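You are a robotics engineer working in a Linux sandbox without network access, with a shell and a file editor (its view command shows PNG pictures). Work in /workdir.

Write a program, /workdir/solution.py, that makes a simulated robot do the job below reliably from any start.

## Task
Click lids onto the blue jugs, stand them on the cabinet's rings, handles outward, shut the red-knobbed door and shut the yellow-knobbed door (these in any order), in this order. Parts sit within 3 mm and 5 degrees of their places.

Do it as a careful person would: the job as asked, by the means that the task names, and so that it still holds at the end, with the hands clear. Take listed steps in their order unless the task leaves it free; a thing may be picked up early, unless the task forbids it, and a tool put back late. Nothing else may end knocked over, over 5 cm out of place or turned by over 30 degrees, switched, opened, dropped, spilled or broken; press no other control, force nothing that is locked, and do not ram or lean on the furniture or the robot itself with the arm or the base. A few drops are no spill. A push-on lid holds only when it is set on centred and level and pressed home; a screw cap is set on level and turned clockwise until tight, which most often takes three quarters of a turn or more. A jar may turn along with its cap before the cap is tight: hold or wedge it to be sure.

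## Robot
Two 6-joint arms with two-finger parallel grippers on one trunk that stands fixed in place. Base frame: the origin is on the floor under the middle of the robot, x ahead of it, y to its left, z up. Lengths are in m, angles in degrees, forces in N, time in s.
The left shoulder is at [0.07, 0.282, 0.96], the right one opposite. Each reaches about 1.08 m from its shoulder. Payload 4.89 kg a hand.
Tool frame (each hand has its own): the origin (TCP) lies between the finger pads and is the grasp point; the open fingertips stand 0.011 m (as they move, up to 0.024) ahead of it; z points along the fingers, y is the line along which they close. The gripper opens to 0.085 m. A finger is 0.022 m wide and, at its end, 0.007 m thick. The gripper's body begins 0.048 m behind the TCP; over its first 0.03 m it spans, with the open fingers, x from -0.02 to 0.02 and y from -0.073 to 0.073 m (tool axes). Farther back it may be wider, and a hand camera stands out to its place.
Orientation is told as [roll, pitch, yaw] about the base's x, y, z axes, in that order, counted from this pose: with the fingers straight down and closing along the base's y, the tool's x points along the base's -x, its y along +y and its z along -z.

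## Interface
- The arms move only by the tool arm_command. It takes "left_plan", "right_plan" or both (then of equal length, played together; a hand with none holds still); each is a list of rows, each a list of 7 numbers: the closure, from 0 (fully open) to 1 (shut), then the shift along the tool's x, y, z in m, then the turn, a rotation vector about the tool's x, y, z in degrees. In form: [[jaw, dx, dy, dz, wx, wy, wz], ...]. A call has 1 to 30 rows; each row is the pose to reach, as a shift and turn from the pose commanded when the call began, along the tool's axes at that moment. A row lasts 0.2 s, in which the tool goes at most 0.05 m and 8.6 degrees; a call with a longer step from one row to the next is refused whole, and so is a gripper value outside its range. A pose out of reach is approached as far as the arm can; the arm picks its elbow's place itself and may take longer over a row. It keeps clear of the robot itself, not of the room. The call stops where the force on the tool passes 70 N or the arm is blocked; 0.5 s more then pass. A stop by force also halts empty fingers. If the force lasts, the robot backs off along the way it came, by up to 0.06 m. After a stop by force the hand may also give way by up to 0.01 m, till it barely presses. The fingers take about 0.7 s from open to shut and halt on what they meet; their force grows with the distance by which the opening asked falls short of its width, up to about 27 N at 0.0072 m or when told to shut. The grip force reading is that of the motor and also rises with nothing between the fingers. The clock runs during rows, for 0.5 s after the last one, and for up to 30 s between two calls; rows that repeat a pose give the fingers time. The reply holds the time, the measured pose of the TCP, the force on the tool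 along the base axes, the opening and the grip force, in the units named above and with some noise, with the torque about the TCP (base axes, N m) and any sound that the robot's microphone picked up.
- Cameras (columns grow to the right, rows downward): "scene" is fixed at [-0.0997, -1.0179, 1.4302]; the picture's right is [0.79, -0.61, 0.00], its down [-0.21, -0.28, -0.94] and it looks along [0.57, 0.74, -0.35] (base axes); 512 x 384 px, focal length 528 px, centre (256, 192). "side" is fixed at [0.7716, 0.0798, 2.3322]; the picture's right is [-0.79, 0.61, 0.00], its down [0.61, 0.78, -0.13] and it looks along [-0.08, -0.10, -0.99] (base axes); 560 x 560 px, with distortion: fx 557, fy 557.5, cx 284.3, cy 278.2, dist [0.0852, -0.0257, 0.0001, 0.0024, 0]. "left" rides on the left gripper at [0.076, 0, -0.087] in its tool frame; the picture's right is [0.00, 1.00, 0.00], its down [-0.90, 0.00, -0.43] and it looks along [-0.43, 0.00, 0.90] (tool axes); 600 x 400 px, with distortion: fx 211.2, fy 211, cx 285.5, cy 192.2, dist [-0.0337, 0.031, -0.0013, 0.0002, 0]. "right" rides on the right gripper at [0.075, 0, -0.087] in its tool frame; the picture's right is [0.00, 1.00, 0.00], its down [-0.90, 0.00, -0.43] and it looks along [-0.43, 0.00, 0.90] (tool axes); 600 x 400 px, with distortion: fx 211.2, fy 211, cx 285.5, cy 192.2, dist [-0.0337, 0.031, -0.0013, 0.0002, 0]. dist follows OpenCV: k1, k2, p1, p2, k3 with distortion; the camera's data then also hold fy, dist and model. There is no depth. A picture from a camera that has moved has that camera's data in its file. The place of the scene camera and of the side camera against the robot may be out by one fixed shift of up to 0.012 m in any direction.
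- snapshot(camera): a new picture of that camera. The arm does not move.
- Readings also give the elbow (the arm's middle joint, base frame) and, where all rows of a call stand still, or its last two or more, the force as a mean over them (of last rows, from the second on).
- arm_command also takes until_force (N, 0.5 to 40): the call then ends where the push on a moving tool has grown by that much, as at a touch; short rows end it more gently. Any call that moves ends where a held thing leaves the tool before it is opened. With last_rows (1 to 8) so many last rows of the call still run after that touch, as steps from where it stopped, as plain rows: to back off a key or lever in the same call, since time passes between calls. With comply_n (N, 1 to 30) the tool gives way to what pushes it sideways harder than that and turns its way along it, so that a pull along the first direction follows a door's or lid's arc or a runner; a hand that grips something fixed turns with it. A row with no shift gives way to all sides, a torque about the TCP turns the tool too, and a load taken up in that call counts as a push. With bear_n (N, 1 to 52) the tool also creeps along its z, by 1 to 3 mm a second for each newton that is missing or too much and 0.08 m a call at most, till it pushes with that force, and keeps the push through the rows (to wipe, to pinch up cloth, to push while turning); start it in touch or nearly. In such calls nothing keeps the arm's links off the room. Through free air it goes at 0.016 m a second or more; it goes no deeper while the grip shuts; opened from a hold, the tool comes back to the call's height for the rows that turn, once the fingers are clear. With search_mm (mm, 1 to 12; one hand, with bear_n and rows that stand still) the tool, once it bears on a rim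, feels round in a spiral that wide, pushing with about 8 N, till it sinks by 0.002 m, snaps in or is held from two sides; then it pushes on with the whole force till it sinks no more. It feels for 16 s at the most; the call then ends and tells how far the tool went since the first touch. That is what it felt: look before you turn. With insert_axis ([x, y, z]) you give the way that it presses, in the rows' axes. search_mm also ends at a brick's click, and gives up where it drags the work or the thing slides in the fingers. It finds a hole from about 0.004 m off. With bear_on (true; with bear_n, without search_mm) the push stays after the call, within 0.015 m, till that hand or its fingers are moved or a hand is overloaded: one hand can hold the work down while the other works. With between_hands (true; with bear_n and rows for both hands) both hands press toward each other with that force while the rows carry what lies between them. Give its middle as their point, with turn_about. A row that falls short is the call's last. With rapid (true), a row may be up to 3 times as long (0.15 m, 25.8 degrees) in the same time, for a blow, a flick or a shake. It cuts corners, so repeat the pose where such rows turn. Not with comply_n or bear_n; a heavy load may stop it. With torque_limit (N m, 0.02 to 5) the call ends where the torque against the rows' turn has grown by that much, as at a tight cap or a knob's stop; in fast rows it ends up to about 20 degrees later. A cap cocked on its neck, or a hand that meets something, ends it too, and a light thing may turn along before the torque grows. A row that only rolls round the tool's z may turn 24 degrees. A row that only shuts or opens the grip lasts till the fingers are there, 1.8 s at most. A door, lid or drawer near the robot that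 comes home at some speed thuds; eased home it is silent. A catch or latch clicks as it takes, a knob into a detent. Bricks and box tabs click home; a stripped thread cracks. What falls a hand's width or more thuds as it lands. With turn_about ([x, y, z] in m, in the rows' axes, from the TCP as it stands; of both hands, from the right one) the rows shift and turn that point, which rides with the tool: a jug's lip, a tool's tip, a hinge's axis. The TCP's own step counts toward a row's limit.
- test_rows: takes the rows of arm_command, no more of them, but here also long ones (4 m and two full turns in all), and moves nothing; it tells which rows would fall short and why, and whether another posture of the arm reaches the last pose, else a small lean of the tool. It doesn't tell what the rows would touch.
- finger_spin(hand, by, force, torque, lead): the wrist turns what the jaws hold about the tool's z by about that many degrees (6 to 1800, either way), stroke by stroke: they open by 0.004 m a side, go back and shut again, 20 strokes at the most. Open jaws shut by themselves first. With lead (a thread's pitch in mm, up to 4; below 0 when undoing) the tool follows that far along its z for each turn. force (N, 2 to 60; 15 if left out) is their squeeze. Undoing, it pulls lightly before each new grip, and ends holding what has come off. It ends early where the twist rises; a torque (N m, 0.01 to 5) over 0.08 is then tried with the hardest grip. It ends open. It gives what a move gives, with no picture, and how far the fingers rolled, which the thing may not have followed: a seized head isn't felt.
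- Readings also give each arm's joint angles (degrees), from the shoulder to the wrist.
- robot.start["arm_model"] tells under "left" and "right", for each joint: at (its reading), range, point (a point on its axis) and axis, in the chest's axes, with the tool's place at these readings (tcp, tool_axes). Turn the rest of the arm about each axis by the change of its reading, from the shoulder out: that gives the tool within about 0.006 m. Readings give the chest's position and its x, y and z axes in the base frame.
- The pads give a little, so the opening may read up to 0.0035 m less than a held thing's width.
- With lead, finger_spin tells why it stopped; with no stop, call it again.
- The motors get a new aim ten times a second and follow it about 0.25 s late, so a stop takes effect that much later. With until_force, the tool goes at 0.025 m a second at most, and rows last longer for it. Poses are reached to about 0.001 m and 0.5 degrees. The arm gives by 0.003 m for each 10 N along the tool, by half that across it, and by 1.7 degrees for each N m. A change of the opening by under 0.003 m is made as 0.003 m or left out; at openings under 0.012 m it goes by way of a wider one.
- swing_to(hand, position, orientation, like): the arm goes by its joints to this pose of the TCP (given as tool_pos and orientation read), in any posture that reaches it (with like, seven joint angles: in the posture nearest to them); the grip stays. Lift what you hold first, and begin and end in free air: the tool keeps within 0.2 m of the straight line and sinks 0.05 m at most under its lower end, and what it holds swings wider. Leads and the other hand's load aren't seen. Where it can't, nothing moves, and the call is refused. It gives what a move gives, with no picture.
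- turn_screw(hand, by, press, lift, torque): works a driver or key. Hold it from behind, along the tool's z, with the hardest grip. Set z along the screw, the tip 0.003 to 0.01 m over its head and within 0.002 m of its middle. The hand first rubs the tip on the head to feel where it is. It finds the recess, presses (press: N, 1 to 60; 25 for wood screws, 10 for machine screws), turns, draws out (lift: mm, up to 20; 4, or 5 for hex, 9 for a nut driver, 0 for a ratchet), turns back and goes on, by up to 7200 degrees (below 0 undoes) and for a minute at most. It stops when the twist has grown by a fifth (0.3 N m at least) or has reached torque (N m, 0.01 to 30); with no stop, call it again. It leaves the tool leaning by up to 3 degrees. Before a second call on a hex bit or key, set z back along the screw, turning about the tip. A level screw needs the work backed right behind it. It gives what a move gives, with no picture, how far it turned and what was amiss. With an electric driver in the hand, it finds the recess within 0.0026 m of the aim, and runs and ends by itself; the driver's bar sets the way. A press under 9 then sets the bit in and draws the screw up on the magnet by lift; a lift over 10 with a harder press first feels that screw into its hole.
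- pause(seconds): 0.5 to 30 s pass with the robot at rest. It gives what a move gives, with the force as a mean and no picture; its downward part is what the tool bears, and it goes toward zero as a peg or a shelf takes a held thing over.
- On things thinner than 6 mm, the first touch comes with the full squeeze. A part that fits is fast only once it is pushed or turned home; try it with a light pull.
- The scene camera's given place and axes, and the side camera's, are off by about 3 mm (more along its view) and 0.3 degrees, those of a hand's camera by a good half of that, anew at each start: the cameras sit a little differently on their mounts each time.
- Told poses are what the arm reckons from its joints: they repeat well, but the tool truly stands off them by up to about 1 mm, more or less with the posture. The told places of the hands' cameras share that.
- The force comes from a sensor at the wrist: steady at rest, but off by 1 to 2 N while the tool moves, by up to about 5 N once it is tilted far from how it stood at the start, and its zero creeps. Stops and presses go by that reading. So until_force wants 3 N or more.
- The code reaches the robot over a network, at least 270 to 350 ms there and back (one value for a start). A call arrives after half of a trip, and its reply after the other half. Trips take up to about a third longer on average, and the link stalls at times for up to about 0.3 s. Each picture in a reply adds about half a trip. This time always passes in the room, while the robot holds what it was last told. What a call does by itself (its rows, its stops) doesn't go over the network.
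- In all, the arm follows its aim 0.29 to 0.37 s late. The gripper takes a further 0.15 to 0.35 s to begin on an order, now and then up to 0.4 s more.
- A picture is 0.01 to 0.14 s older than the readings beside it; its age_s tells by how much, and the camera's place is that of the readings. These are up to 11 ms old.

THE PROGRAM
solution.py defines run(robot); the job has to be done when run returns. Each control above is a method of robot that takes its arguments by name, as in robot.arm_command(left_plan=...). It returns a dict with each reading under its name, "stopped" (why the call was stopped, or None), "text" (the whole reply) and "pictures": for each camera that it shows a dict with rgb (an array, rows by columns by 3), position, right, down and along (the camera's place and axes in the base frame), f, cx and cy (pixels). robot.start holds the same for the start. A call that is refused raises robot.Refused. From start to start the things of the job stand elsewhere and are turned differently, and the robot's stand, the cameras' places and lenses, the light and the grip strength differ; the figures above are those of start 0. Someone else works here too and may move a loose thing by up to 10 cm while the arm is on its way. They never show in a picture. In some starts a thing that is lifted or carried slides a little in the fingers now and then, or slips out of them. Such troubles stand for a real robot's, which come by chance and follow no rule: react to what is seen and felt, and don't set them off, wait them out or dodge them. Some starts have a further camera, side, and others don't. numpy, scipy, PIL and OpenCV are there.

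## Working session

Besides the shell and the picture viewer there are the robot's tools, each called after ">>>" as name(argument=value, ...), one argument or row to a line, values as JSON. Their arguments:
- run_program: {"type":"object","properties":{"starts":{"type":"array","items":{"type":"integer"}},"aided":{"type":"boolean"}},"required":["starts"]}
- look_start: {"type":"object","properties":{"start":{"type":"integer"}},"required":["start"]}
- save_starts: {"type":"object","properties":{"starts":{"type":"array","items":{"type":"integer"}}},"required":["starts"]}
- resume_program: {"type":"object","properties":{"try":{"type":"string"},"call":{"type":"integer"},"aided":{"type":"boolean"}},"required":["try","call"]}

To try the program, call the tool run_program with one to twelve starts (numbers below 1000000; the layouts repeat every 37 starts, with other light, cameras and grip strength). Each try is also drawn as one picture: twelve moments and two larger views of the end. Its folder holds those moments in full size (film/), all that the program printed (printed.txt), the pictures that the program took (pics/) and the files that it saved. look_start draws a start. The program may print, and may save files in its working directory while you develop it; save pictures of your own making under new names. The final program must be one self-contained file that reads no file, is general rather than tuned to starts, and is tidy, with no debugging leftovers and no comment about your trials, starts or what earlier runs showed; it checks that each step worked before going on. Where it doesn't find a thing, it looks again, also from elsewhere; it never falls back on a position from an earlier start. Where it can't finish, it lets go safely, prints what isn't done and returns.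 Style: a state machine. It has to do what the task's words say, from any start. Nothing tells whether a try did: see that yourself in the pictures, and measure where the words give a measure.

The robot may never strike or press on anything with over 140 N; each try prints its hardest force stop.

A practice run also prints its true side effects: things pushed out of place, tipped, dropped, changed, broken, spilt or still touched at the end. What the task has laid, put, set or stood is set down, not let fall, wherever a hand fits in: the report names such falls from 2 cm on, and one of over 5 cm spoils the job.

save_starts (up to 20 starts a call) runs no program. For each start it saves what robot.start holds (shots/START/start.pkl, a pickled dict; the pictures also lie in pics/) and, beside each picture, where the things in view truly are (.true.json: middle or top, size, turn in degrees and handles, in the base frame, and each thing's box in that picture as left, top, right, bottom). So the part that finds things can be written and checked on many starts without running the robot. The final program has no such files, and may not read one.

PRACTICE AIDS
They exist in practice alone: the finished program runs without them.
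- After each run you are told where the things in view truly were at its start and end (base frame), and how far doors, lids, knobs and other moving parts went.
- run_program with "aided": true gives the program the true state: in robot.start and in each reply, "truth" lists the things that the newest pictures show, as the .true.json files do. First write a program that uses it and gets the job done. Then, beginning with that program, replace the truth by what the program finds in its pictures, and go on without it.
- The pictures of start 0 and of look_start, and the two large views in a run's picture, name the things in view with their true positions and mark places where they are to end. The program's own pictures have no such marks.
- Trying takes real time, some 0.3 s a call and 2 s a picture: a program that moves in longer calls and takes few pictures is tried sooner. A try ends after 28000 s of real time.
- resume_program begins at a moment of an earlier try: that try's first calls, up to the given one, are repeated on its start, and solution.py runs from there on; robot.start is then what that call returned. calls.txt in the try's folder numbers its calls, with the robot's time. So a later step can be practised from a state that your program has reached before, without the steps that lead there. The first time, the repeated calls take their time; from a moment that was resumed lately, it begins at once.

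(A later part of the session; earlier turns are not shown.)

```bash
cd /workdir/dev; cat p3_plans.py
```

```text
# ---------------------------------------------------------------------------- grasps and transfers


@dataclass(eq=False)
class Grasp:
    kind: str
    tool: np.ndarray  # the tool's pose in the thing's frame
    opening: float  # of the fingers on their way in and out
    width: float  # of what they close on
    cost: float


def tab_grasps(seat=np.eye(4)):
    grasps = []
    for heading, lean in itertools.product((0, 180), (0, 15, -15, 28, -28, 40)):
        sine, cosine = np.sin(np.radians(lean)), np.cos(np.radians(lean))
        height = 0.030 + 0.011 * abs(sine) + tip_reach(TAB_WIDTH) * cosine
        tool = seat @ turn(Z, heading) @ hand_pose((-0.017 * sine, 0.0, height), 0.0, lean)
        grasps.append(Grasp('tab', tool, 0.04, TAB_WIDTH, (lean / 40) ** 2 + 0.2 * (lean < 0)))
    return grasps


def handle_grasps():
    """Pinches of the handle's two edges at its bend, where the jug can't swing between the pads."""
    return [Grasp('shelve' if lean > 50 else 'handle',
                  hand_pose((0.074, 0.0, 0.133), 180.0, lean, roll) @ shift(z=-0.001 - 0.003 * (lean < 50)),
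                  0.042, HANDLE_WIDTH, abs(lean - 65) / 30 if lean > 50 else 0.4)
            for lean, roll in [(65, 0), (55, 0), (73, 0), (40, 0), (25, 0), (10, 0), (25, 180), (10, 180)]]


def rim_grasps():
    grasps = []
    for azimuth, way, lean in itertools.product((60, 90, 120, 150, 210, 240, 270, 300), (90, -90),
                                                (0, 15, -15, 30, -30, 45, -45)):
        depth = 0.010 / np.cos(np.radians(lean)) + 0.0055 * abs(np.tan(np.radians(lean)))
        tool = (turn(Z, azimuth) @ hand_pose((0.0435, 0.0, JUG_HEIGHT - 0.009), way, lean)
                @ shift(z=depth - tip_reach(0.0)))
        grasps.append(Grasp('rim', tool, 0.03, 0.002, 0.8 + (lean / 45) ** 2 / 2 + 0.4 * (120 < azimuth < 240)))
    return grasps


def flat_grasps():
    """Pinches of the handle's inner and outer face, from beside the jug."""
    grasps = []
    for side, roll, lean in itertools.product((1, -1), (0, 180), (135, 120, 105, 90, 75, 60, 45, 35)):
        sine, cosine = np.sin(np.radians(lean)), abs(np.cos(np.radians(lean)))
        tool = hand_pose((0.0815, -side * 0.006, 0.092), side * -90.0, lean, roll)
        tool = tool @ shift(z=-tip_reach(HANDLE_THICKNESS) - 0.0077 * cosine / sine)
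        grasps.append(Grasp('flat', tool, 0.032, HANDLE_THICKNESS, 0.9 + abs(lean - 60) / 150))
    return grasps


def body_grasps():
    """Grips across the body of a lying jug, near its foot."""
    return [Grasp('body', turn(Z, azimuth) @ hand_pose((0.0, 0.0, 0.035), 180.0, 90.0, roll) @ shift(z=-0.001),
                  FULL_OPENING, 2 * jug_radius(0.035), 2.0)
            for azimuth in (90, 114, 135, 180, 225, 246, 270) for roll in (0, 180)]


def grasps_of(thing):
    if isinstance(thing, Lid):
        return tab_grasps()
    grasps = flat_grasps() + (handle_grasps() if thing.upright else body_grasps())
    if not thing.lidded:
        return grasps + rim_grasps()
    return grasps + (tab_grasps(thing.seat()) if thing.upright else [])


@dataclass(eq=False)
class Transfer:
    """One pick and place; with onto, that of a lid to that jug."""
    hand: object
    thing: object
    grasp: Grasp
    target: np.ndarray
    cost: float
    onto: Jug = None


class Planner:
    """Chooses the hand, the grasp and the place for each move of a thing."""

    LEAST_ROOM = 0.003
    WAY_IN = 0.06
    LIFT = 0.03
    SEAT_LIFT = 0.045
    SHELF_LIFT = 0.02
    SHELF_WAY = 0.165
    VIEW_RAY = 12.0  # from the fingers' direction to the middle of the camera's free view
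    DOOR_PUSH = (0.15, DOOR_THICKNESS + 0.014, CABINET_HEIGHT - 0.018)

    def __init__(self, scene, hands, trunk):
        self.scene, self.hands, self.trunk = scene, hands, trunk

    def space(self, hand, opening, load=None, without=(), parked=True):
        """The free space of a hand; the other one counts as parked or as where it is."""
        other = next(h for h in self.hands if h is not hand)
        solids = self.scene.solids(without) + other.kinematics.solids(other.park if parked else other.pose)
        return Space(hand.kinematics, solids, self.trunk, opening, load)

    def way_out(self, pose):
        """The poses that a thing passes on its straight ways up from where it rests."""
        if pose[2, 3] > self.scene.cabinet[2, 3] + 0.1:
            return [shift(z=self.SEAT_LIFT) @ pose]
        if not self.scene.inside(pose[:3, 3]):
            return [shift(z=self.LIFT) @ pose]
        raised = shift(z=self.SHELF_LIFT) @ pose
        return [raised, shift(*-self.SHELF_WAY * self.scene.cabinet[:3, 1]) @ raised]

    def prices(self, hand, thing, grasps, poses, without=()):
        """For each pose and grasp, the cost of taking or leaving the thing there; inf if it can't be done."""
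        poses = np.reshape(poses, (-1, 4, 4))
        clear = np.reshape([self.way_out(pose)[-1] for pose in poses], (-1, 4, 4))
        tools = np.reshape([grasp.tool for grasp in grasps], (-1, 4, 4))
        held = poses[:, None] @ tools
        room = np.full(held.shape[:2], 0.06)
        for opening in {grasp.opening for grasp in grasps}:
            space = self.space(hand, opening, without=(thing, *without))
            for passed in (held, clear[:, None] @ tools, held @ shift(z=-self.WAY_IN),
                           held @ shift(z=-self.WAY_IN / 2)):
                left = (room > self.LEAST_ROOM) & [grasp.opening == opening for grasp in grasps]
                room[left] = np.minimum(room[left], space.clearance(passed[left], touching=True))
        angles = hand.kinematics.solve(held.reshape(-1, 4, 4))[0].reshape(*room.shape, 6)
        strain = np.maximum(35.0 - angles[..., 2], 0.0) / 30 + np.maximum(abs(angles[..., 5]) - 150, 0.0) / 20
        own = [grasp.cost / 2 + 0.4 * thing.failures[hand, grasp.kind] for grasp in grasps]
        return np.where(room > self.LEAST_ROOM, own + strain + np.maximum(0.025 - room, 0.0) * 50, np.inf)

    def spots(self, thing, upright=True):
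        """Free poses on the board and on the table to leave a thing in, and what each costs."""
        scene = self.scene
        if upright:
            places = ([(x, -0.085, 0.0) for x in RING_SPOTS[:, 0]]
                      + [(s * x, y, 0.3) for s in (1, -1) for x in (0.3, 0.37, 0.49, 0.56)
                         for y in (-0.125, -0.06, 0.01, 0.08)])
            turns = [(heading,) for heading in range(-180, 180, 30)]
            feet = circle(JUG_FOOT_RADIUS + 0.012, 0.0, 8)
        else:
            places = [(s * x, y, 0.3) for s in (1, -1) for x in (0.32, 0.55, 0.62) for y in (-0.08, 0.0, 0.08)]
            turns = list(itertools.product(range(-180, 180, 30), ('left', 'right')))
            feet = [(r, 0.0, h) for r in (0.0, 0.095) for h in (-0.01, JUG_HEIGHT + 0.01)]
        poses, costs = [], []
        for (x, y, cost), turned in itertools.product(places, turns):
            top = scene.top_under(apply(scene.cabinet, (x, y, 0.0)))
            pose = scene.cabinet @ (standing if upright else lying)(x, y, top - scene.cabinet[2, 3], *turned)
            corners = apply(pose, feet)
            if np.all(scene.top_under(corners) == top) and scene.local(corners)[:, 1].min() > TABLE_EDGE + 0.02:
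                poses.append(pose)
                costs.append(cost)
        poses, spheres = np.array(poses), thing.spheres()
        solids = [solid for solid in scene.solids((thing,)) + self.trunk if not solid.support]
        room = clearance_of(apply(poses, spheres[:, :3]), spheres[:, 3], solids)
        costs = np.array(costs) + (0.06 - room) * 10
        good = room > Space.MARGIN
        for pose in [thing.pose, *thing.left]:
            distance, angle = gap(poses, pose)
            good &= (distance > 0.03) | (angle > 20.0)
        return poses[good], costs[good]

    def transfers(self, thing, poses, rest):
        """The transfers that take a thing to one of the poses, given what each pose costs afterward."""
        poses, rest = poses[np.isfinite(rest)], rest[np.isfinite(rest)]
        distance, angle = gap(poses, thing.pose)
        moves = []
        for hand in self.hands if len(poses) else ():
            grasps = grasps_of(thing)
            taking = self.prices(hand, thing, grasps, thing.pose)[0]
            grasps = [grasp for grasp, price in zip(grasps, taking) if price < np.inf]
            total = self.prices(hand, thing, grasps, poses) + taking[taking < np.inf]
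            total += (rest + 1.0 + 2.0 * distance + angle / 600)[:, None]
            moves += [Transfer(hand, thing, grasps[k], poses[i], total[i, k])
                      for i, k in zip(*np.nonzero(total < np.inf))]
        return moves

    def onward_costs(self, jug, poses, goals, rest, grasps):
        """For each pose, what it costs to take the jug from there to the best of the goals."""
        goals, rest = goals[np.isfinite(rest)], rest[np.isfinite(rest)]
        costs = np.full(len(poses), np.inf)
        ways = 1.0 + 2.0 * gap(poses[:, None], goals[None])[0] + rest
        for hand in self.hands if len(goals) else ():
            taking = self.prices(hand, jug, grasps, poses)
            for k in np.flatnonzero(np.isfinite(taking).any(axis=0)):
                leaving = self.prices(hand, jug, grasps[k:k + 1], goals)[:, 0]
                costs = np.minimum(costs, taking[:, k] + (ways + leaving).min(axis=1))
        return costs

    def routable(self, move):
        """Whether the hand gets from its park to the thing, and with it to the target."""
        hand, thing, grasp = move.hand, move.thing, move.grasp
        loaded = self.space(hand, grasp.width, moved(inverse(grasp.tool), thing.spheres()), (thing,))
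        start, end = (self.way_out(pose)[-1] @ grasp.tool for pose in (thing.pose, move.target))
        return loaded.route(start, end) is not None and self.space(hand, grasp.opening).route(
            hand.park, thing.pose @ grasp.tool @ shift(z=-self.WAY_IN)) is not None

    def best(self, moves, sequel=None):
        """The cheapest move that can be routed and, with a sequel, after which that finds a next move."""
        misses = Counter()
        for move in sorted(moves, key=lambda move: move.cost):
            grasp, target = (move.hand, move.thing, move.grasp), move.target.tobytes()
            if misses[grasp] >= 2 or misses[target] or sum(misses.values()) >= 20:
                continue
            if not self.routable(move):
                misses[grasp] += 1
                continue
            before, move.thing.pose = move.thing.pose, move.target
            leads_on = sequel is None or sequel() is not None
            move.thing.pose = before
            if leads_on:
                return move
            misses[target] += 2
        return None

    def lid_transfers(self, jug, place):
        """The transfers of a loose lid onto a jug whose foot is at that place."""
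        seats = np.array([standing(*place + LID_SEAT * Z, heading) for heading in range(-180, 180, 20)])
        moves, grasps = [], tab_grasps()
        for hand in self.hands:
            seating = self.prices(hand, Lid(np.eye(4)), grasps, seats, (jug,))
            for lid in self.scene.lids if np.isfinite(seating).any() else ():
                distance, angle = gap(seats, lid.pose)
                total = (seating + self.prices(hand, lid, grasps, lid.pose)[0]
                         + (2.0 * distance + angle / 600 + jug.failures[hand, 'seat'])[:, None])
                moves += [Transfer(hand, lid, grasps[k], seats[i], total[i, k], jug)
                          for i, k in zip(*np.nonzero(total < np.inf))]
        return moves

    def lid_move(self, jugs):
        """A lid's transfer onto one of the jugs, chosen so that the other lids suit the other jugs."""
        lids, worst = self.scene.lids, 5.0
        moves = [move for jug in jugs if self.scene.steady(jug) for move in self.lid_transfers(jug, jug.pose[:3, 3])]
        pairs = {(jug, lid): min([m.cost for m in moves if m.onto is jug and m.thing is lid] + [worst])
                 for jug in jugs for lid in lids}
        for move in moves:
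            others = [jug for jug in jugs if jug is not move.onto]
            move.cost = 1.1 * move.cost + min(
                sum(pairs[pair] for pair in zip(others, order))
                for order in itertools.permutations(lid for lid in lids if lid is not move.thing))
        return self.best(moves)

    def standing_move(self, jug):
        """The first transfer toward standing a jug where one of the lids can go on it."""
        poses, costs = self.spots(jug)
        places, place_of = np.unique(poses[:, :3, 3].round(4), axis=0, return_inverse=True)
        seating = [min([move.cost for move in self.lid_transfers(jug, place)] + [np.inf]) for place in places]
        rest = costs + np.array(seating)[place_of.ravel()] / 2
        move = self.best(self.transfers(jug, poses, rest),
                         lambda: self.best(self.lid_transfers(jug, jug.pose[:3, 3])))
        if move is None:
            onward = self.onward_costs(jug, poses, poses, rest, handle_grasps() + rim_grasps()[::5])
            move = self.best(self.transfers(jug, poses, costs + onward))
        return move or self.turning_move(jug, poses, costs)

    def turning_move(self, jug, goals, rest):
        """A transfer that lays a lying jug down so that it can be stood up at one of the goals."""
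        if jug.upright:
            return None
        poses, costs = self.spots(jug, upright=False)
        onward = self.onward_costs(jug, poses, goals, rest, flat_grasps())
        return self.best(self.transfers(jug, poses, costs + onward))

    def shelving_move(self, jug):
        """The first transfer toward standing a jug on one of the free rings."""
        rings = self.scene.free_rings(jug)
        goals = np.reshape([self.scene.ring(index) for index in rings], (-1, 4, 4))
        goal_costs = np.array([0.5 * (index == 1) for index in rings])

        def direct():
            return self.best([move for move in self.transfers(jug, goals, goal_costs) if move.grasp.kind == 'shelve'])

        move = direct()
        if move is None:
            poses, costs = self.spots(jug)
            shelving = [grasp for grasp in handle_grasps() if grasp.kind == 'shelve']
            rest = costs + self.onward_costs(jug, poses, goals, goal_costs, shelving)
            move = self.best(self.transfers(jug, poses, rest), direct)
        if move is None:
            onward = self.onward_costs(jug, poses, poses, rest, handle_grasps() + tab_grasps(jug.seat()))
            move = self.best(self.transfers(jug, poses, costs + onward)) or self.turning_move(jug, poses, costs)
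        return move

    def clearing_move(self, things):
        """A transfer that takes one of the things to a roomier place, out of the others' way."""
        return self.best([move for thing in things for move in self.transfers(thing, *self.spots(thing))])

    def next_move(self):
        """The next transfer of the job, lids first; None if there is none that can be done."""
        scene = self.scene
        loose = sorted((jug for jug in scene.jugs if not jug.placed),
                       key=lambda jug: (not jug.upright, not scene.inside(jug.middle), abs(scene.local(jug.middle)[0])))
        bare = [jug for jug in loose if not jug.lidded]
        if bare and scene.lids:
            moves = itertools.chain([self.lid_move(bare)], map(self.standing_move, bare))
        else:
            moves = (self.shelving_move(jug) for jug in loose if jug.clicked)
        return next(filter(None, moves), None) or self.clearing_move(loose + scene.lids)

    def refuge(self, hand, grasp):
        """A transfer that leaves the load of a hand at the nearest free place; None if there is none."""
        thing = hand.load
        choices = [(thing.left[-1][None], [0.0]), self.spots(thing)]
        if isinstance(thing, Jug):
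            poses, costs = self.spots(thing, upright=False)
            choices.append((poses, costs + 3.0))
        poses, costs = (np.concatenate(column) for column in zip(*choices))
        distance, angle = gap(poses, thing.pose)
        costs = costs + self.prices(hand, thing, [grasp], poses)[:, 0] + 4.0 * distance + angle / 200
        for index in np.argsort(costs)[:8]:
            if costs[index] < np.inf and self.route(hand, hand.holding(self.way_out(poses[index])[-1])):
                return Transfer(hand, thing, grasp, poses[index], costs[index])
        return None

    def present_space(self, hand):
        """The free space of a hand as it is now, with its load."""
        if hand.load is None:
            return self.space(hand, hand.width, parked=False)
        return self.space(hand, hand.width, moved(hand.held, hand.load.spheres()), (hand.load,), parked=False)

    def route(self, hand, goal):
        """Way points from where a hand is to the goal; None if there are none."""
        space = self.present_space(hand)
        way = space.route(hand.aim, goal)
        if way is None and hand.load is None:
            legs = space.route(hand.park, goal), space.route(hand.aim, hand.park)
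            way = legs[1] + legs[0] if all(legs) else None
        return way

    def way_back(self, hand):
        """The end of the short straight move that best frees a hand; None where it is free."""
        space, pose = self.present_space(hand), hand.aim
        if space.clearance(pose[None])[0] > 0.015:
            return None
        ways = [-pose[:3, 2], Z, unit(Z - pose[:3, 2]), -self.scene.cabinet[:3, 1],
                unit(hand.kinematics.base - pose[:3, 3])]
        ends = [shift(*0.05 * way) @ pose for way in ways]
        rooms = [space.line_room(pose, end)[1] for end in ends]
        return ends[np.argmax([3.0 * room.min() + room.mean() for room in rooms])]

    def viewpoints(self, hand, points, distance, tilt, heading=None, near=None, without=()):
        """Tool poses from which the camera sees the points from about that distance, tilt (from
        straight down) and heading, the best first."""
        ray = turn(Y, -self.VIEW_RAY)[:3, 2]
        choices = np.array(list(itertools.product(range(-180, 180, 15), range(0, 71, 14), (1.0, 1.3))))
        poses = np.array([hand_pose(points.mean(axis=0), way, slant - self.VIEW_RAY)
                          @ shift(*-hand.eye - farther * distance * ray) for way, slant, farther in choices])
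        ways, slants, farther = choices.T
        away, angle = gap(poses, hand.park if near is None else near)
        costs = abs(slants - tilt) / 50 + 2.0 * farther + 0.5 * away
        costs += angle / 400 if heading is None else abs(wrap(ways - heading)) / 80
        free = np.flatnonzero(self.space(hand, hand.opening).clearance(poses) > Space.MARGIN)
        screens = self.scene.screens(without)
        costs[free] += [5.0 * hidden(apply(pose, hand.eye), points, screens).mean() for pose in poses[free]]
        return poses[free[np.argsort(costs[free])]]

    def past_load(self, view, points):
        """Tool poses near the present one from which the camera sees the points past its load, the best first."""
        hand = view.hand
        steps = np.concatenate([circle(radius, height, 12) for radius, height in ((0.06, 0.02), (0.085, 0.03))])
        poses = np.array([shift(*step) @ hand.aim for step in steps])
        poses = poses[self.present_space(hand).clearance(poses) > 0.015]
        merits = []
        for pose in poses:
            seen = apply(view.tool @ inverse(pose), points)
            ray = unit(seen.mean(axis=0) - view.camera[:3, 3])
            merits.append(view.sees(seen, hand.load.solids()).mean() - ray[2])
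        return poses[np.argsort(np.negative(merits))]

    def door_sweeps(self, colour):
        """Hands with the poses in which their shut fingers push a door round to its frame, the best first."""
        scene = self.scene
        angles = np.linspace(scene.doors[colour] + 12.0, 0.0, 25)
        spots = [apply(scene.door_frame(colour, angle), self.DOOR_PUSH) for angle in angles]
        body = np.r_[HAND_SPHERES, finger_spheres(0.0)[7:15]]
        sweeps = []
        for hand in self.hands:
            space = self.space(hand, 0.0, without=(colour,))
            for heading, lean in itertools.product(range(-180, 180, 15), (0, 15, 30)):
                poses = np.array([hand_pose(spot, heading, lean) @ shift(z=-0.017) for spot in spots])
                joints = hand.kinematics.solve(poses)[0]
                room = space.clearance(poses).min()
                if room > 0.005 and abs(np.diff(joints, axis=0)).max() < 15.0:
                    room = min(room, *(clearance_of(apply(pose[None], body[:, :3]), body[:, 3],
                                                    scene.door_solids(colour, angle))[0]
                                       for pose, angle in zip(poses[::4], angles[::4])))
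                    sweeps.append((lean / 30 + max(0.02 - room, 0.0) * 100 + max(35.0 - joints[:, 2].min(), 0.0) / 20
                                   + abs(joints[:, 5]).max() / 300, hand, poses))
        return [sweep[1:] for sweep in sorted(sweeps, key=lambda sweep: sweep[0])]
```

```bash
cd /workdir/dev; cat p4_hands.py p5_vision.py
```

```text
# -------------------------------------------------------------------------------- driving the arms


class Trouble(Exception):
    """A step did not work out."""


class Hand:
    """One arm with its gripper and camera: sends poses as rows and keeps the newest readings."""

    ROWS = 30

    def __init__(self, robot, side, readings, chest):
        self.robot, self.side, self.readings = robot, side, readings
        self.kinematics = Kinematics(robot.start['arm_model'][side], chest)
        self.outward = np.sign(self.kinematics.base[1])
        self.park = hand_pose(self.kinematics.base + [0.36, 0.14 * self.outward, 0.24], 15.0 * self.outward)
        self.eye = apply(inverse(self.pose), robot.start['pictures'][side]['position'])
        self.mount = np.eye(4)  # how the camera stands off its told pose
        self.aim = self.pose
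        self.opening = FULL_OPENING
        self.heard = ''
        self.load = None
        self.held = None  # the load's pose in the tool's frame

    @property
    def pose(self):
        pose = shift(*self.readings[self.side + '_tool_pos'])
        angles = self.readings[self.side + '_orientation']
        pose[:3, :3] = Rotation.from_euler('xyz', angles, degrees=True).as_matrix()
        return pose @ FINGERS_DOWN

    @property
    def width(self):
        return self.readings[self.side + '_gripper_width']

    @property
    def force(self):
        return np.array(self.readings[self.side + '_ft_force'])

    def holding(self, pose):
        """The tool's pose that brings the load to a pose."""
        return pose @ inverse(self.held)

    def look(self):
        return View(self.robot.snapshot(camera=self.side)['pictures'][self.side], self)

    def send(self, poses, **options):
        """Plays the poses as the rows of one call; returns why it stopped early, if it did."""
        steps = inverse(self.aim) @ np.array(poses)
        turns = Rotation.from_matrix(steps[:, :3, :3]).as_rotvec(degrees=True)
        closure = np.full(len(steps), np.clip(1.0 - self.opening / FULL_OPENING, 0.0, 1.0))
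        plan = {self.side + '_plan': np.c_[closure, steps[:, :3, 3], turns].tolist()}
        try:
            reply = self.robot.arm_command(**plan, **options)
        except self.robot.Refused as refusal:
            raise Trouble(f'the {self.side} arm refused a move: {refusal}') from refusal
        self.readings.update(reply)
        self.heard = ' '.join(line for line in reply['text'].splitlines() if line.startswith('heard'))
        self.aim = self.pose if reply['stopped'] else poses[-1]
        if self.load is not None:
            self.load.pose = self.pose @ self.held
        return reply['stopped']

    def go(self, goal, speed=0.2, tolerance=0.002):
        """Moves straight through free air, easing in and out."""
        for _ in range(3):
            distance, angle = gap(self.aim, goal)
            rows = max(7.5 * distance / speed, angle / 5.3 * max(1.0, 0.12 / speed), 2.0)
            calls = int(np.ceil(rows / (self.ROWS - 1)))
            parts = np.linspace(0.0, 1.0, int(np.ceil(rows / calls)) + 1)[1:]
            for end in along(self.aim, goal, np.arange(1, calls + 1) / calls):
                stopped = self.send([*along(self.aim, end, parts ** 2 * (3.0 - 2.0 * parts)), end])
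                if stopped:
                    raise Trouble(f'the {self.side} arm was stopped: {stopped}')
            distance, angle = gap(self.pose, goal)
            if distance < tolerance and angle < 1.0:
                return
            self.aim = self.pose
        if distance > 0.005 or angle > 3.0:
            raise Trouble(f'the {self.side} arm fell short of a pose')

    def follow(self, way):
        """Goes through the way points; False if there are none."""
        for pose in way or ():
            self.go(pose, 0.22 if self.load is None else 0.15)
        return bool(way)

    def feel(self, goal, force, step=0.005):
        """Moves straight and slowly until it meets that much force; returns the way that is left."""
        line = between(self.aim, goal, step, 1.0)
        for first in range(0, len(line), self.ROWS):
            if self.send(line[first:first + self.ROWS], until_force=force):
                break
        return gap(self.pose, goal)[0]

    def grip(self, opening):
        if opening != self.opening:
            self.opening = opening
            self.send([self.aim])

    def press_down(self, sound, limit):
        """Pushes down in small steps up to a force; True if the sound was heard."""
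        start = self.aim
        self.send([start] * 2)
        slack = self.force[2]
        for depth in np.arange(0.003, 0.03, 0.003):
            stopped = self.send([shift(z=-depth) @ start] * 3)
            if stopped or sound in self.heard or self.force[2] - slack > limit:
                break
        heard = sound in self.heard
        self.go(shift(z=min(self.pose[2, 3] - start[2, 3], 0.0)) @ start, 0.06)
        return heard


# ------------------------------------------------------------------------------------------ seeing


class View:
    """A picture of a hand camera, with the hand's state when it was taken."""

    def __init__(self, picture, hand):
        self.hand, self.tool = hand, hand.pose
        self.told = camera_pose(picture)
        self.focal = np.array([picture['f'], picture.get('fy', picture['f'])])
        self.centre = np.array([picture['cx'], picture['cy']])
        self.distortion = picture.get('dist', np.zeros(5))
        self.free = self.past_gripper(picture['rgb'].shape[:2], hand.width)
        rgb = cv2.GaussianBlur(picture['rgb'].astype(np.float32), (0, 0), 0.7)
        red, green, blue = cv2.split(rgb / colour_cast(rgb[self.free > 0.0]))
        total = red + green + blue + 30.0
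        self.blue = (green + blue - 2.0 * red) / total
        self.crisp = (green + blue - 2.0 * red) / cv2.GaussianBlur(total, (0, 0), 5.0)
        self.colours = {'red': (red - green) / total, 'yellow': (green - blue) / total}
        self.light = np.log(total)

    @property
    def camera(self):
        return self.told @ self.hand.mount

    def project(self, points):
        return self.pixels(apply(inverse(self.camera), points))

    def pixels(self, points):
        """Where points in the camera's frame lie in the picture."""
        x, y = np.clip(np.moveaxis(points[..., :2] / np.maximum(points[..., 2:], 1e-3), -1, 0), -2.0, 2.0)
        k1, k2, p1, p2, k3 = self.distortion
        square = x * x + y * y
        radial = np.maximum(1.0 + square * (k1 + square * (k2 + square * k3)), 0.8)
        return self.centre + self.focal * np.stack([
            x * radial + 2.0 * p1 * x * y + p2 * (square + 2.0 * x * x),
            y * radial + 2.0 * p2 * x * y + p1 * (square + 2.0 * y * y)], -1)

    def past_gripper(self, size, opening):
        """1 where the picture shows the room, 0 where the gripper is in the way."""
        free = np.zeros(size, np.float32)
        free[3:-3, 3:-3] = 1.0
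        for part in gripper_parts(opening):
            corners = self.pixels(apply(inverse(self.camera) @ self.tool, part))
            cv2.fillConvexPoly(free, cv2.convexHull(corners.round().astype(np.int32)), 0.0)
        return cv2.erode(free, np.ones((9, 9), np.uint8))

    @staticmethod
    def sample(image, pixels):
        return ndimage.map_coordinates(image, [pixels[..., 1], pixels[..., 0]], order=1)

    def sees(self, points, screens=()):
        """Which of the points are in the picture and hidden by neither the gripper nor the screens."""
        return (self.sample(self.free, self.project(points)) > 0.99) & ~hidden(self.camera[:3, 3], points, screens)

    def edges(self, pixels, normals, lines, reach):
        """How far along each normal, within reach pixels, the blue ends or (lines) peaks, and how sharply."""
        steps = np.arange(-reach - 3.0, reach + 3.1, 0.5)
        profile = self.sample(self.blue if reach > 2.0 else self.crisp,
                              pixels[:, None] + steps[:, None] * normals[:, None])
        fall = np.where(lines[:, None], profile[:, 5:-5] - (profile[:, :-10] + profile[:, 10:]) / 2,
                        profile[:, 3:-7] - profile[:, 7:-3])
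        steps = steps[5:-5]
        peaks = (fall[:, 1:-1] >= fall[:, :-2]) & (fall[:, 1:-1] > fall[:, 2:])
        merit = peaks * np.sqrt(np.maximum(fall[:, 1:-1], 0.0)) * np.exp(-0.5 * (steps[1:-1] / reach) ** 2)
        rows, best = np.arange(len(pixels)), merit.argmax(axis=1) + 1
        before, peak, after = (fall[rows, best + k] for k in (-1, 0, 1))
        fine = np.clip((after - before) / np.maximum(4.0 * peak - 2.0 * (before + after), 1e-9), -0.5, 0.5)
        return steps[best] + 0.5 * fine, peak * (merit.max(axis=1) > 0.0)


def colour_cast(colours):
    """The tint of the nearly grey ones among the colours."""
    tints = colours / (colours.mean(axis=1, keepdims=True) + 1.0)
    return np.median(tints[np.ptp(tints, axis=1) <= max(0.25, np.ptp(tints, axis=1).min())], axis=0) + 1e-6


def camera_pose(picture):
    pose = np.eye(4)
    pose[:3] = np.transpose([picture[key] for key in ('right', 'down', 'along', 'position')])
    return pose


def gripper_parts(opening):
    """Convex point sets that cover what a hand's camera sees of its gripper."""
    half, tip = opening / 2, tip_reach(opening)
    elbow = np.interp(opening, [0.0, 0.045, FULL_OPENING], [0.056, 0.061, 0.063])
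    sections = [(0.010, half, half + 0.0075, tip), (0.009, half, half + 0.012, tip - 0.027),
                (0.009, half, half + 0.027, tip - 0.05), (0.011, 0.0, elbow + 0.008, tip - 0.096)]
    rings = [[(x, y, z) for x in (-wide, wide) for y in (inner, outer)] for wide, inner, outer, z in sections]
    fingers = [np.array(a + b) * [1, side, 1] for a, b in zip(rings, rings[1:]) for side in (1, -1)]
    return fingers + [np.array(list(itertools.product((-0.02, 0.03), (-0.04, 0.04), (-0.048, -0.09))))]


def hidden(eye, points, screens):
    """Which of the points have one of the solids between them and the eye."""
    blocked = np.zeros(np.shape(points)[:-1], bool)
    for solid in screens:
        half = np.add(solid.half, [0.9 * solid.radius, 0.9 * solid.radius, 0.0])
        origin = apply(inverse(solid.pose), eye)
        ray = apply(inverse(solid.pose), points) - origin + 1e-12
        near, far = (-half - origin) / ray, (half - origin) / ray
        enters, leaves = np.minimum(near, far).max(axis=-1), np.maximum(near, far).min(axis=-1)
        blocked |= (enters < leaves) & (leaves > 0.0) & (leaves < 1.0)
    return blocked


@dataclass
class Shape:
    """What a thing looks like: convex parts that give its silhouette, and closed thin lines."""
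    parts: list
    lines: list = ()
    haze: float = 0.1  # by how many pixels the whole silhouette may look too wide or too narrow
    layered: bool = False  # whether a part shows its edge in front of the parts before it

    def outline(self, view, pose):
        """Points of the silhouette and the lines in the thing's frame, their outward normals in
        the picture, and which of them belong to lines."""
        seen = inverse(view.camera) @ pose
        hulls = []
        for part in self.parts:
            pixels = view.pixels(apply(seen, part))
            order = cv2.convexHull(pixels.astype(np.float32), returnPoints=False)[:, 0]
            hulls.append((part[order], pixels[order], outward(pixels[order], 0)))
        lines = [view.pixels(apply(seen, line)) for line in self.lines]
        pieces = [(line, outward(pixels, 1), np.ones(len(line), bool)) for line, pixels in zip(self.lines, lines)]
        for k, (corners, pixels, normals) in enumerate(hulls):
            ends = np.cumsum(np.linalg.norm(np.roll(pixels, -1, 0) - pixels, axis=1) + 1e-9)
            along = np.arange(1.0, ends[-1], max(2.5, ends[-1] / 150))
            side = np.searchsorted(ends, along)
            left = ((ends[side] - along) / np.diff(ends, prepend=0.0)[side])[:, None]
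            points = left * corners[side] + (1.0 - left) * np.roll(corners, -1, 0)[side]
            probes = view.pixels(apply(seen, points))
            clear = np.ones(len(points), bool)
            for _, other, other_normals in hulls[:0 if self.layered else k] + hulls[k + 1:]:
                for ahead in (0.5, 3.0):
                    beyond = (probes + ahead * normals[side]) @ other_normals.T - np.sum(other * other_normals, 1)
                    clear &= beyond.max(axis=1, initial=-1.0) > 0.0
            for line in lines:
                clear &= np.linalg.norm(probes[:, None] - line, axis=2).min(axis=1) > 3.0
            pieces.append((points[clear], normals[side][clear], np.zeros(clear.sum(), bool)))
        return [np.concatenate(piece) for piece in zip(*pieces)]


def outward(corners, back):
    """The normals of a convex polygon's sides (back 0) or at its corners (back 1)."""
    normals = unit((np.roll(corners, -1, 0) - np.roll(corners, back, 0))[:, ::-1] * [1.0, -1.0])
    return normals * np.sign(np.sum(normals * (corners - corners.mean(axis=0))))


@dataclass
class Fit:
    pose: np.ndarray
    values: np.ndarray
    support: float  # the share of the outline in view that lies on an edge
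    points: np.ndarray  # of the outline in view, in the thing's frame

    @property
    def count(self):
        return len(self.points)


# How many pixels from the outline the rounds of a fit look for edges.
WIDE, NEAR, NARROW = (8.0, 5.0, 3.0, 2.0, 2.0), (3.0, 2.0, 2.0), (2.0, 2.0, 2.0)


def fit(views, shape, pose_of, spread, screens=(), reaches=WIDE):
    """Finds the values, expected to lie within their spread, for which the shape at
    pose_of(values, view) has its outline on the edges in the views."""
    spread, values = np.array(spread), np.zeros(len(spread))
    for reach in reaches:
        rows = []
        for view in views:
            pose = pose_of(values, view)
            points, normals, lines = shape.outline(view, pose)
            seen = view.sees(apply(pose, points), screens)
            if seen.sum() >= 5:
                points, normals, lines = points[seen], normals[seen], lines[seen]
                pixels = view.project(apply(pose, points))
                slopes = [100.0 * np.sum((view.project(apply(pose_of(values + step, view), points)) - pixels)
                                         * normals, 1) for step in np.diag(spread) / 100.0]
                rows.append((*view.edges(pixels, normals, lines, reach),
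                             np.transpose([*slopes, shape.haze * ~lines]), points))
        if not rows:
            return Fit(pose_of(values, None), values, 0.0, np.zeros((0, 3)))
        offsets, strengths, slopes, points = (np.concatenate(column) for column in zip(*rows))
        misses = offsets
        for scale in np.linspace(reach, reach / 3.0, 6):
            weights = np.clip(strengths / 0.06, 0.0, 1.0) ** 2 / (1.0 + (misses / scale) ** 2) ** 2 * 2.0 / reach
            step = np.linalg.solve((slopes.T * weights) @ slopes + np.eye(len(values) + 1),
                                   (slopes.T * weights) @ offsets - np.r_[values / spread, 0.0])
            misses = offsets - slopes @ step
        values = values + step[:-1] * spread
    on_edge = np.clip(strengths / 0.04, 0.0, 1.0) * np.exp(-0.5 * (misses / 0.9) ** 2)
    return Fit(pose_of(values, None), values, float(on_edge.mean()), points)


def slid(pose, values):
    """A pose after a shift in x, y, z and a turn (rad) about the upright through its origin."""
    return shift(*pose[:3, 3] + values[:3]) @ nudge([0, 0, 0, 0, 0, values[3]]) @ shift(*-pose[:3, 3]) @ pose


RINGS = Shape([], [circle(RING_RADIUS, CABINET_FLOOR) + (x, y, 0.0) for x, y in RING_SPOTS])


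def ring_filter(radius, step, width):
    """Weights that respond to a thin circle on a grid."""
    reach = int((radius + 4 * width) / step)
    across = (np.hypot(*np.mgrid[-reach:reach + 1, -reach:reach + 1]) * step - radius) / width
    on, beside = np.exp(-across ** 2 / 2), np.exp(-(abs(across) - 2.5) ** 2 / 2)
    return on / on.sum() - beside / beside.sum()


def find_cabinet(views):
    """The cabinet's pose, from the row of rings on its floor; None if the views don't show it."""
    step, corner = 0.004, np.array([0.35, -0.65])
    grid = corner + np.moveaxis(np.mgrid[:230, :325], 0, -1) * step
    lines = [cv2.morphologyEx(view.blue, cv2.MORPH_TOPHAT, np.ones((7, 7))).clip(0.0, 0.12) * view.free
             for view in views]
    headings = np.arange(0.0, 180.0, 1.0)
    row = np.stack([np.cos(np.radians(headings)), np.sin(np.radians(headings))]) * RING_SPOTS[2, 0] / step
    guesses = []
    for height in np.arange(0.55, 0.9, 0.01):
        points = np.dstack([grid, np.full(grid.shape[:2], height)])
        votes = sum(view.sample(line, view.project(points)) for view, line in zip(views, lines))
        votes = cv2.filter2D(votes, -1, ring_filter(RING_RADIUS, step, step))
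        peaks = np.argwhere(votes == ndimage.maximum_filter(votes, 9))
        for peak in peaks[np.argsort(-votes[tuple(peaks.T)])[:8]]:
            three = np.array([ndimage.map_coordinates(votes, peak[:, None] + k * row, order=1) for k in (-1, 0, 1)])
            merit = three.min(axis=0) + three.mean(axis=0)
            pose = standing(*corner + peak * step, height, headings[merit.argmax()])
            if pose[:2, 1] @ pose[:2, 3] < 0.0:
                pose = pose @ turn(Z, 180.0)
            guesses.append((merit.max(), pose @ shift(0.0, -RING_SPOTS[1, 1], -CABINET_FLOOR)))
    fits = [fit(views, RINGS, lambda values, _, pose=pose: slid(pose, values), (0.01, 0.01, 0.01, 0.03),
                Scene(pose).walls(), NEAR)
            for _, pose in sorted(guesses, key=lambda guess: -guess[0])[:4]]
    best = max(fits, key=lambda found: found.support * found.count)
    return best.pose if best.support > 0.5 and best.count > 100 else None


def calibrate(views, scene, hands):
    """Fits the cabinet's pose and how each camera sits on its mount to views of the rings."""
    def pose_of(values, view):
        pose = slid(scene.cabinet, values)
        if view is None:
            return pose
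        first = 4 + 6 * hands.index(view.hand)
        return view.camera @ inverse(view.camera @ nudge(values[first:first + 6])) @ pose

    found = fit(views, RINGS, pose_of, [0.01, 0.01, 0.01, 0.03] + ([0.0008] * 3 + [0.0013] * 3) * len(hands),
                scene.screens(), (5.0, 3.0, 2.0, 2.0))
    scene.cabinet = found.pose
    for hand, values in zip(hands, found.values[4:].reshape(-1, 6)):
        hand.mount = hand.mount @ nudge(values)
    return found
```

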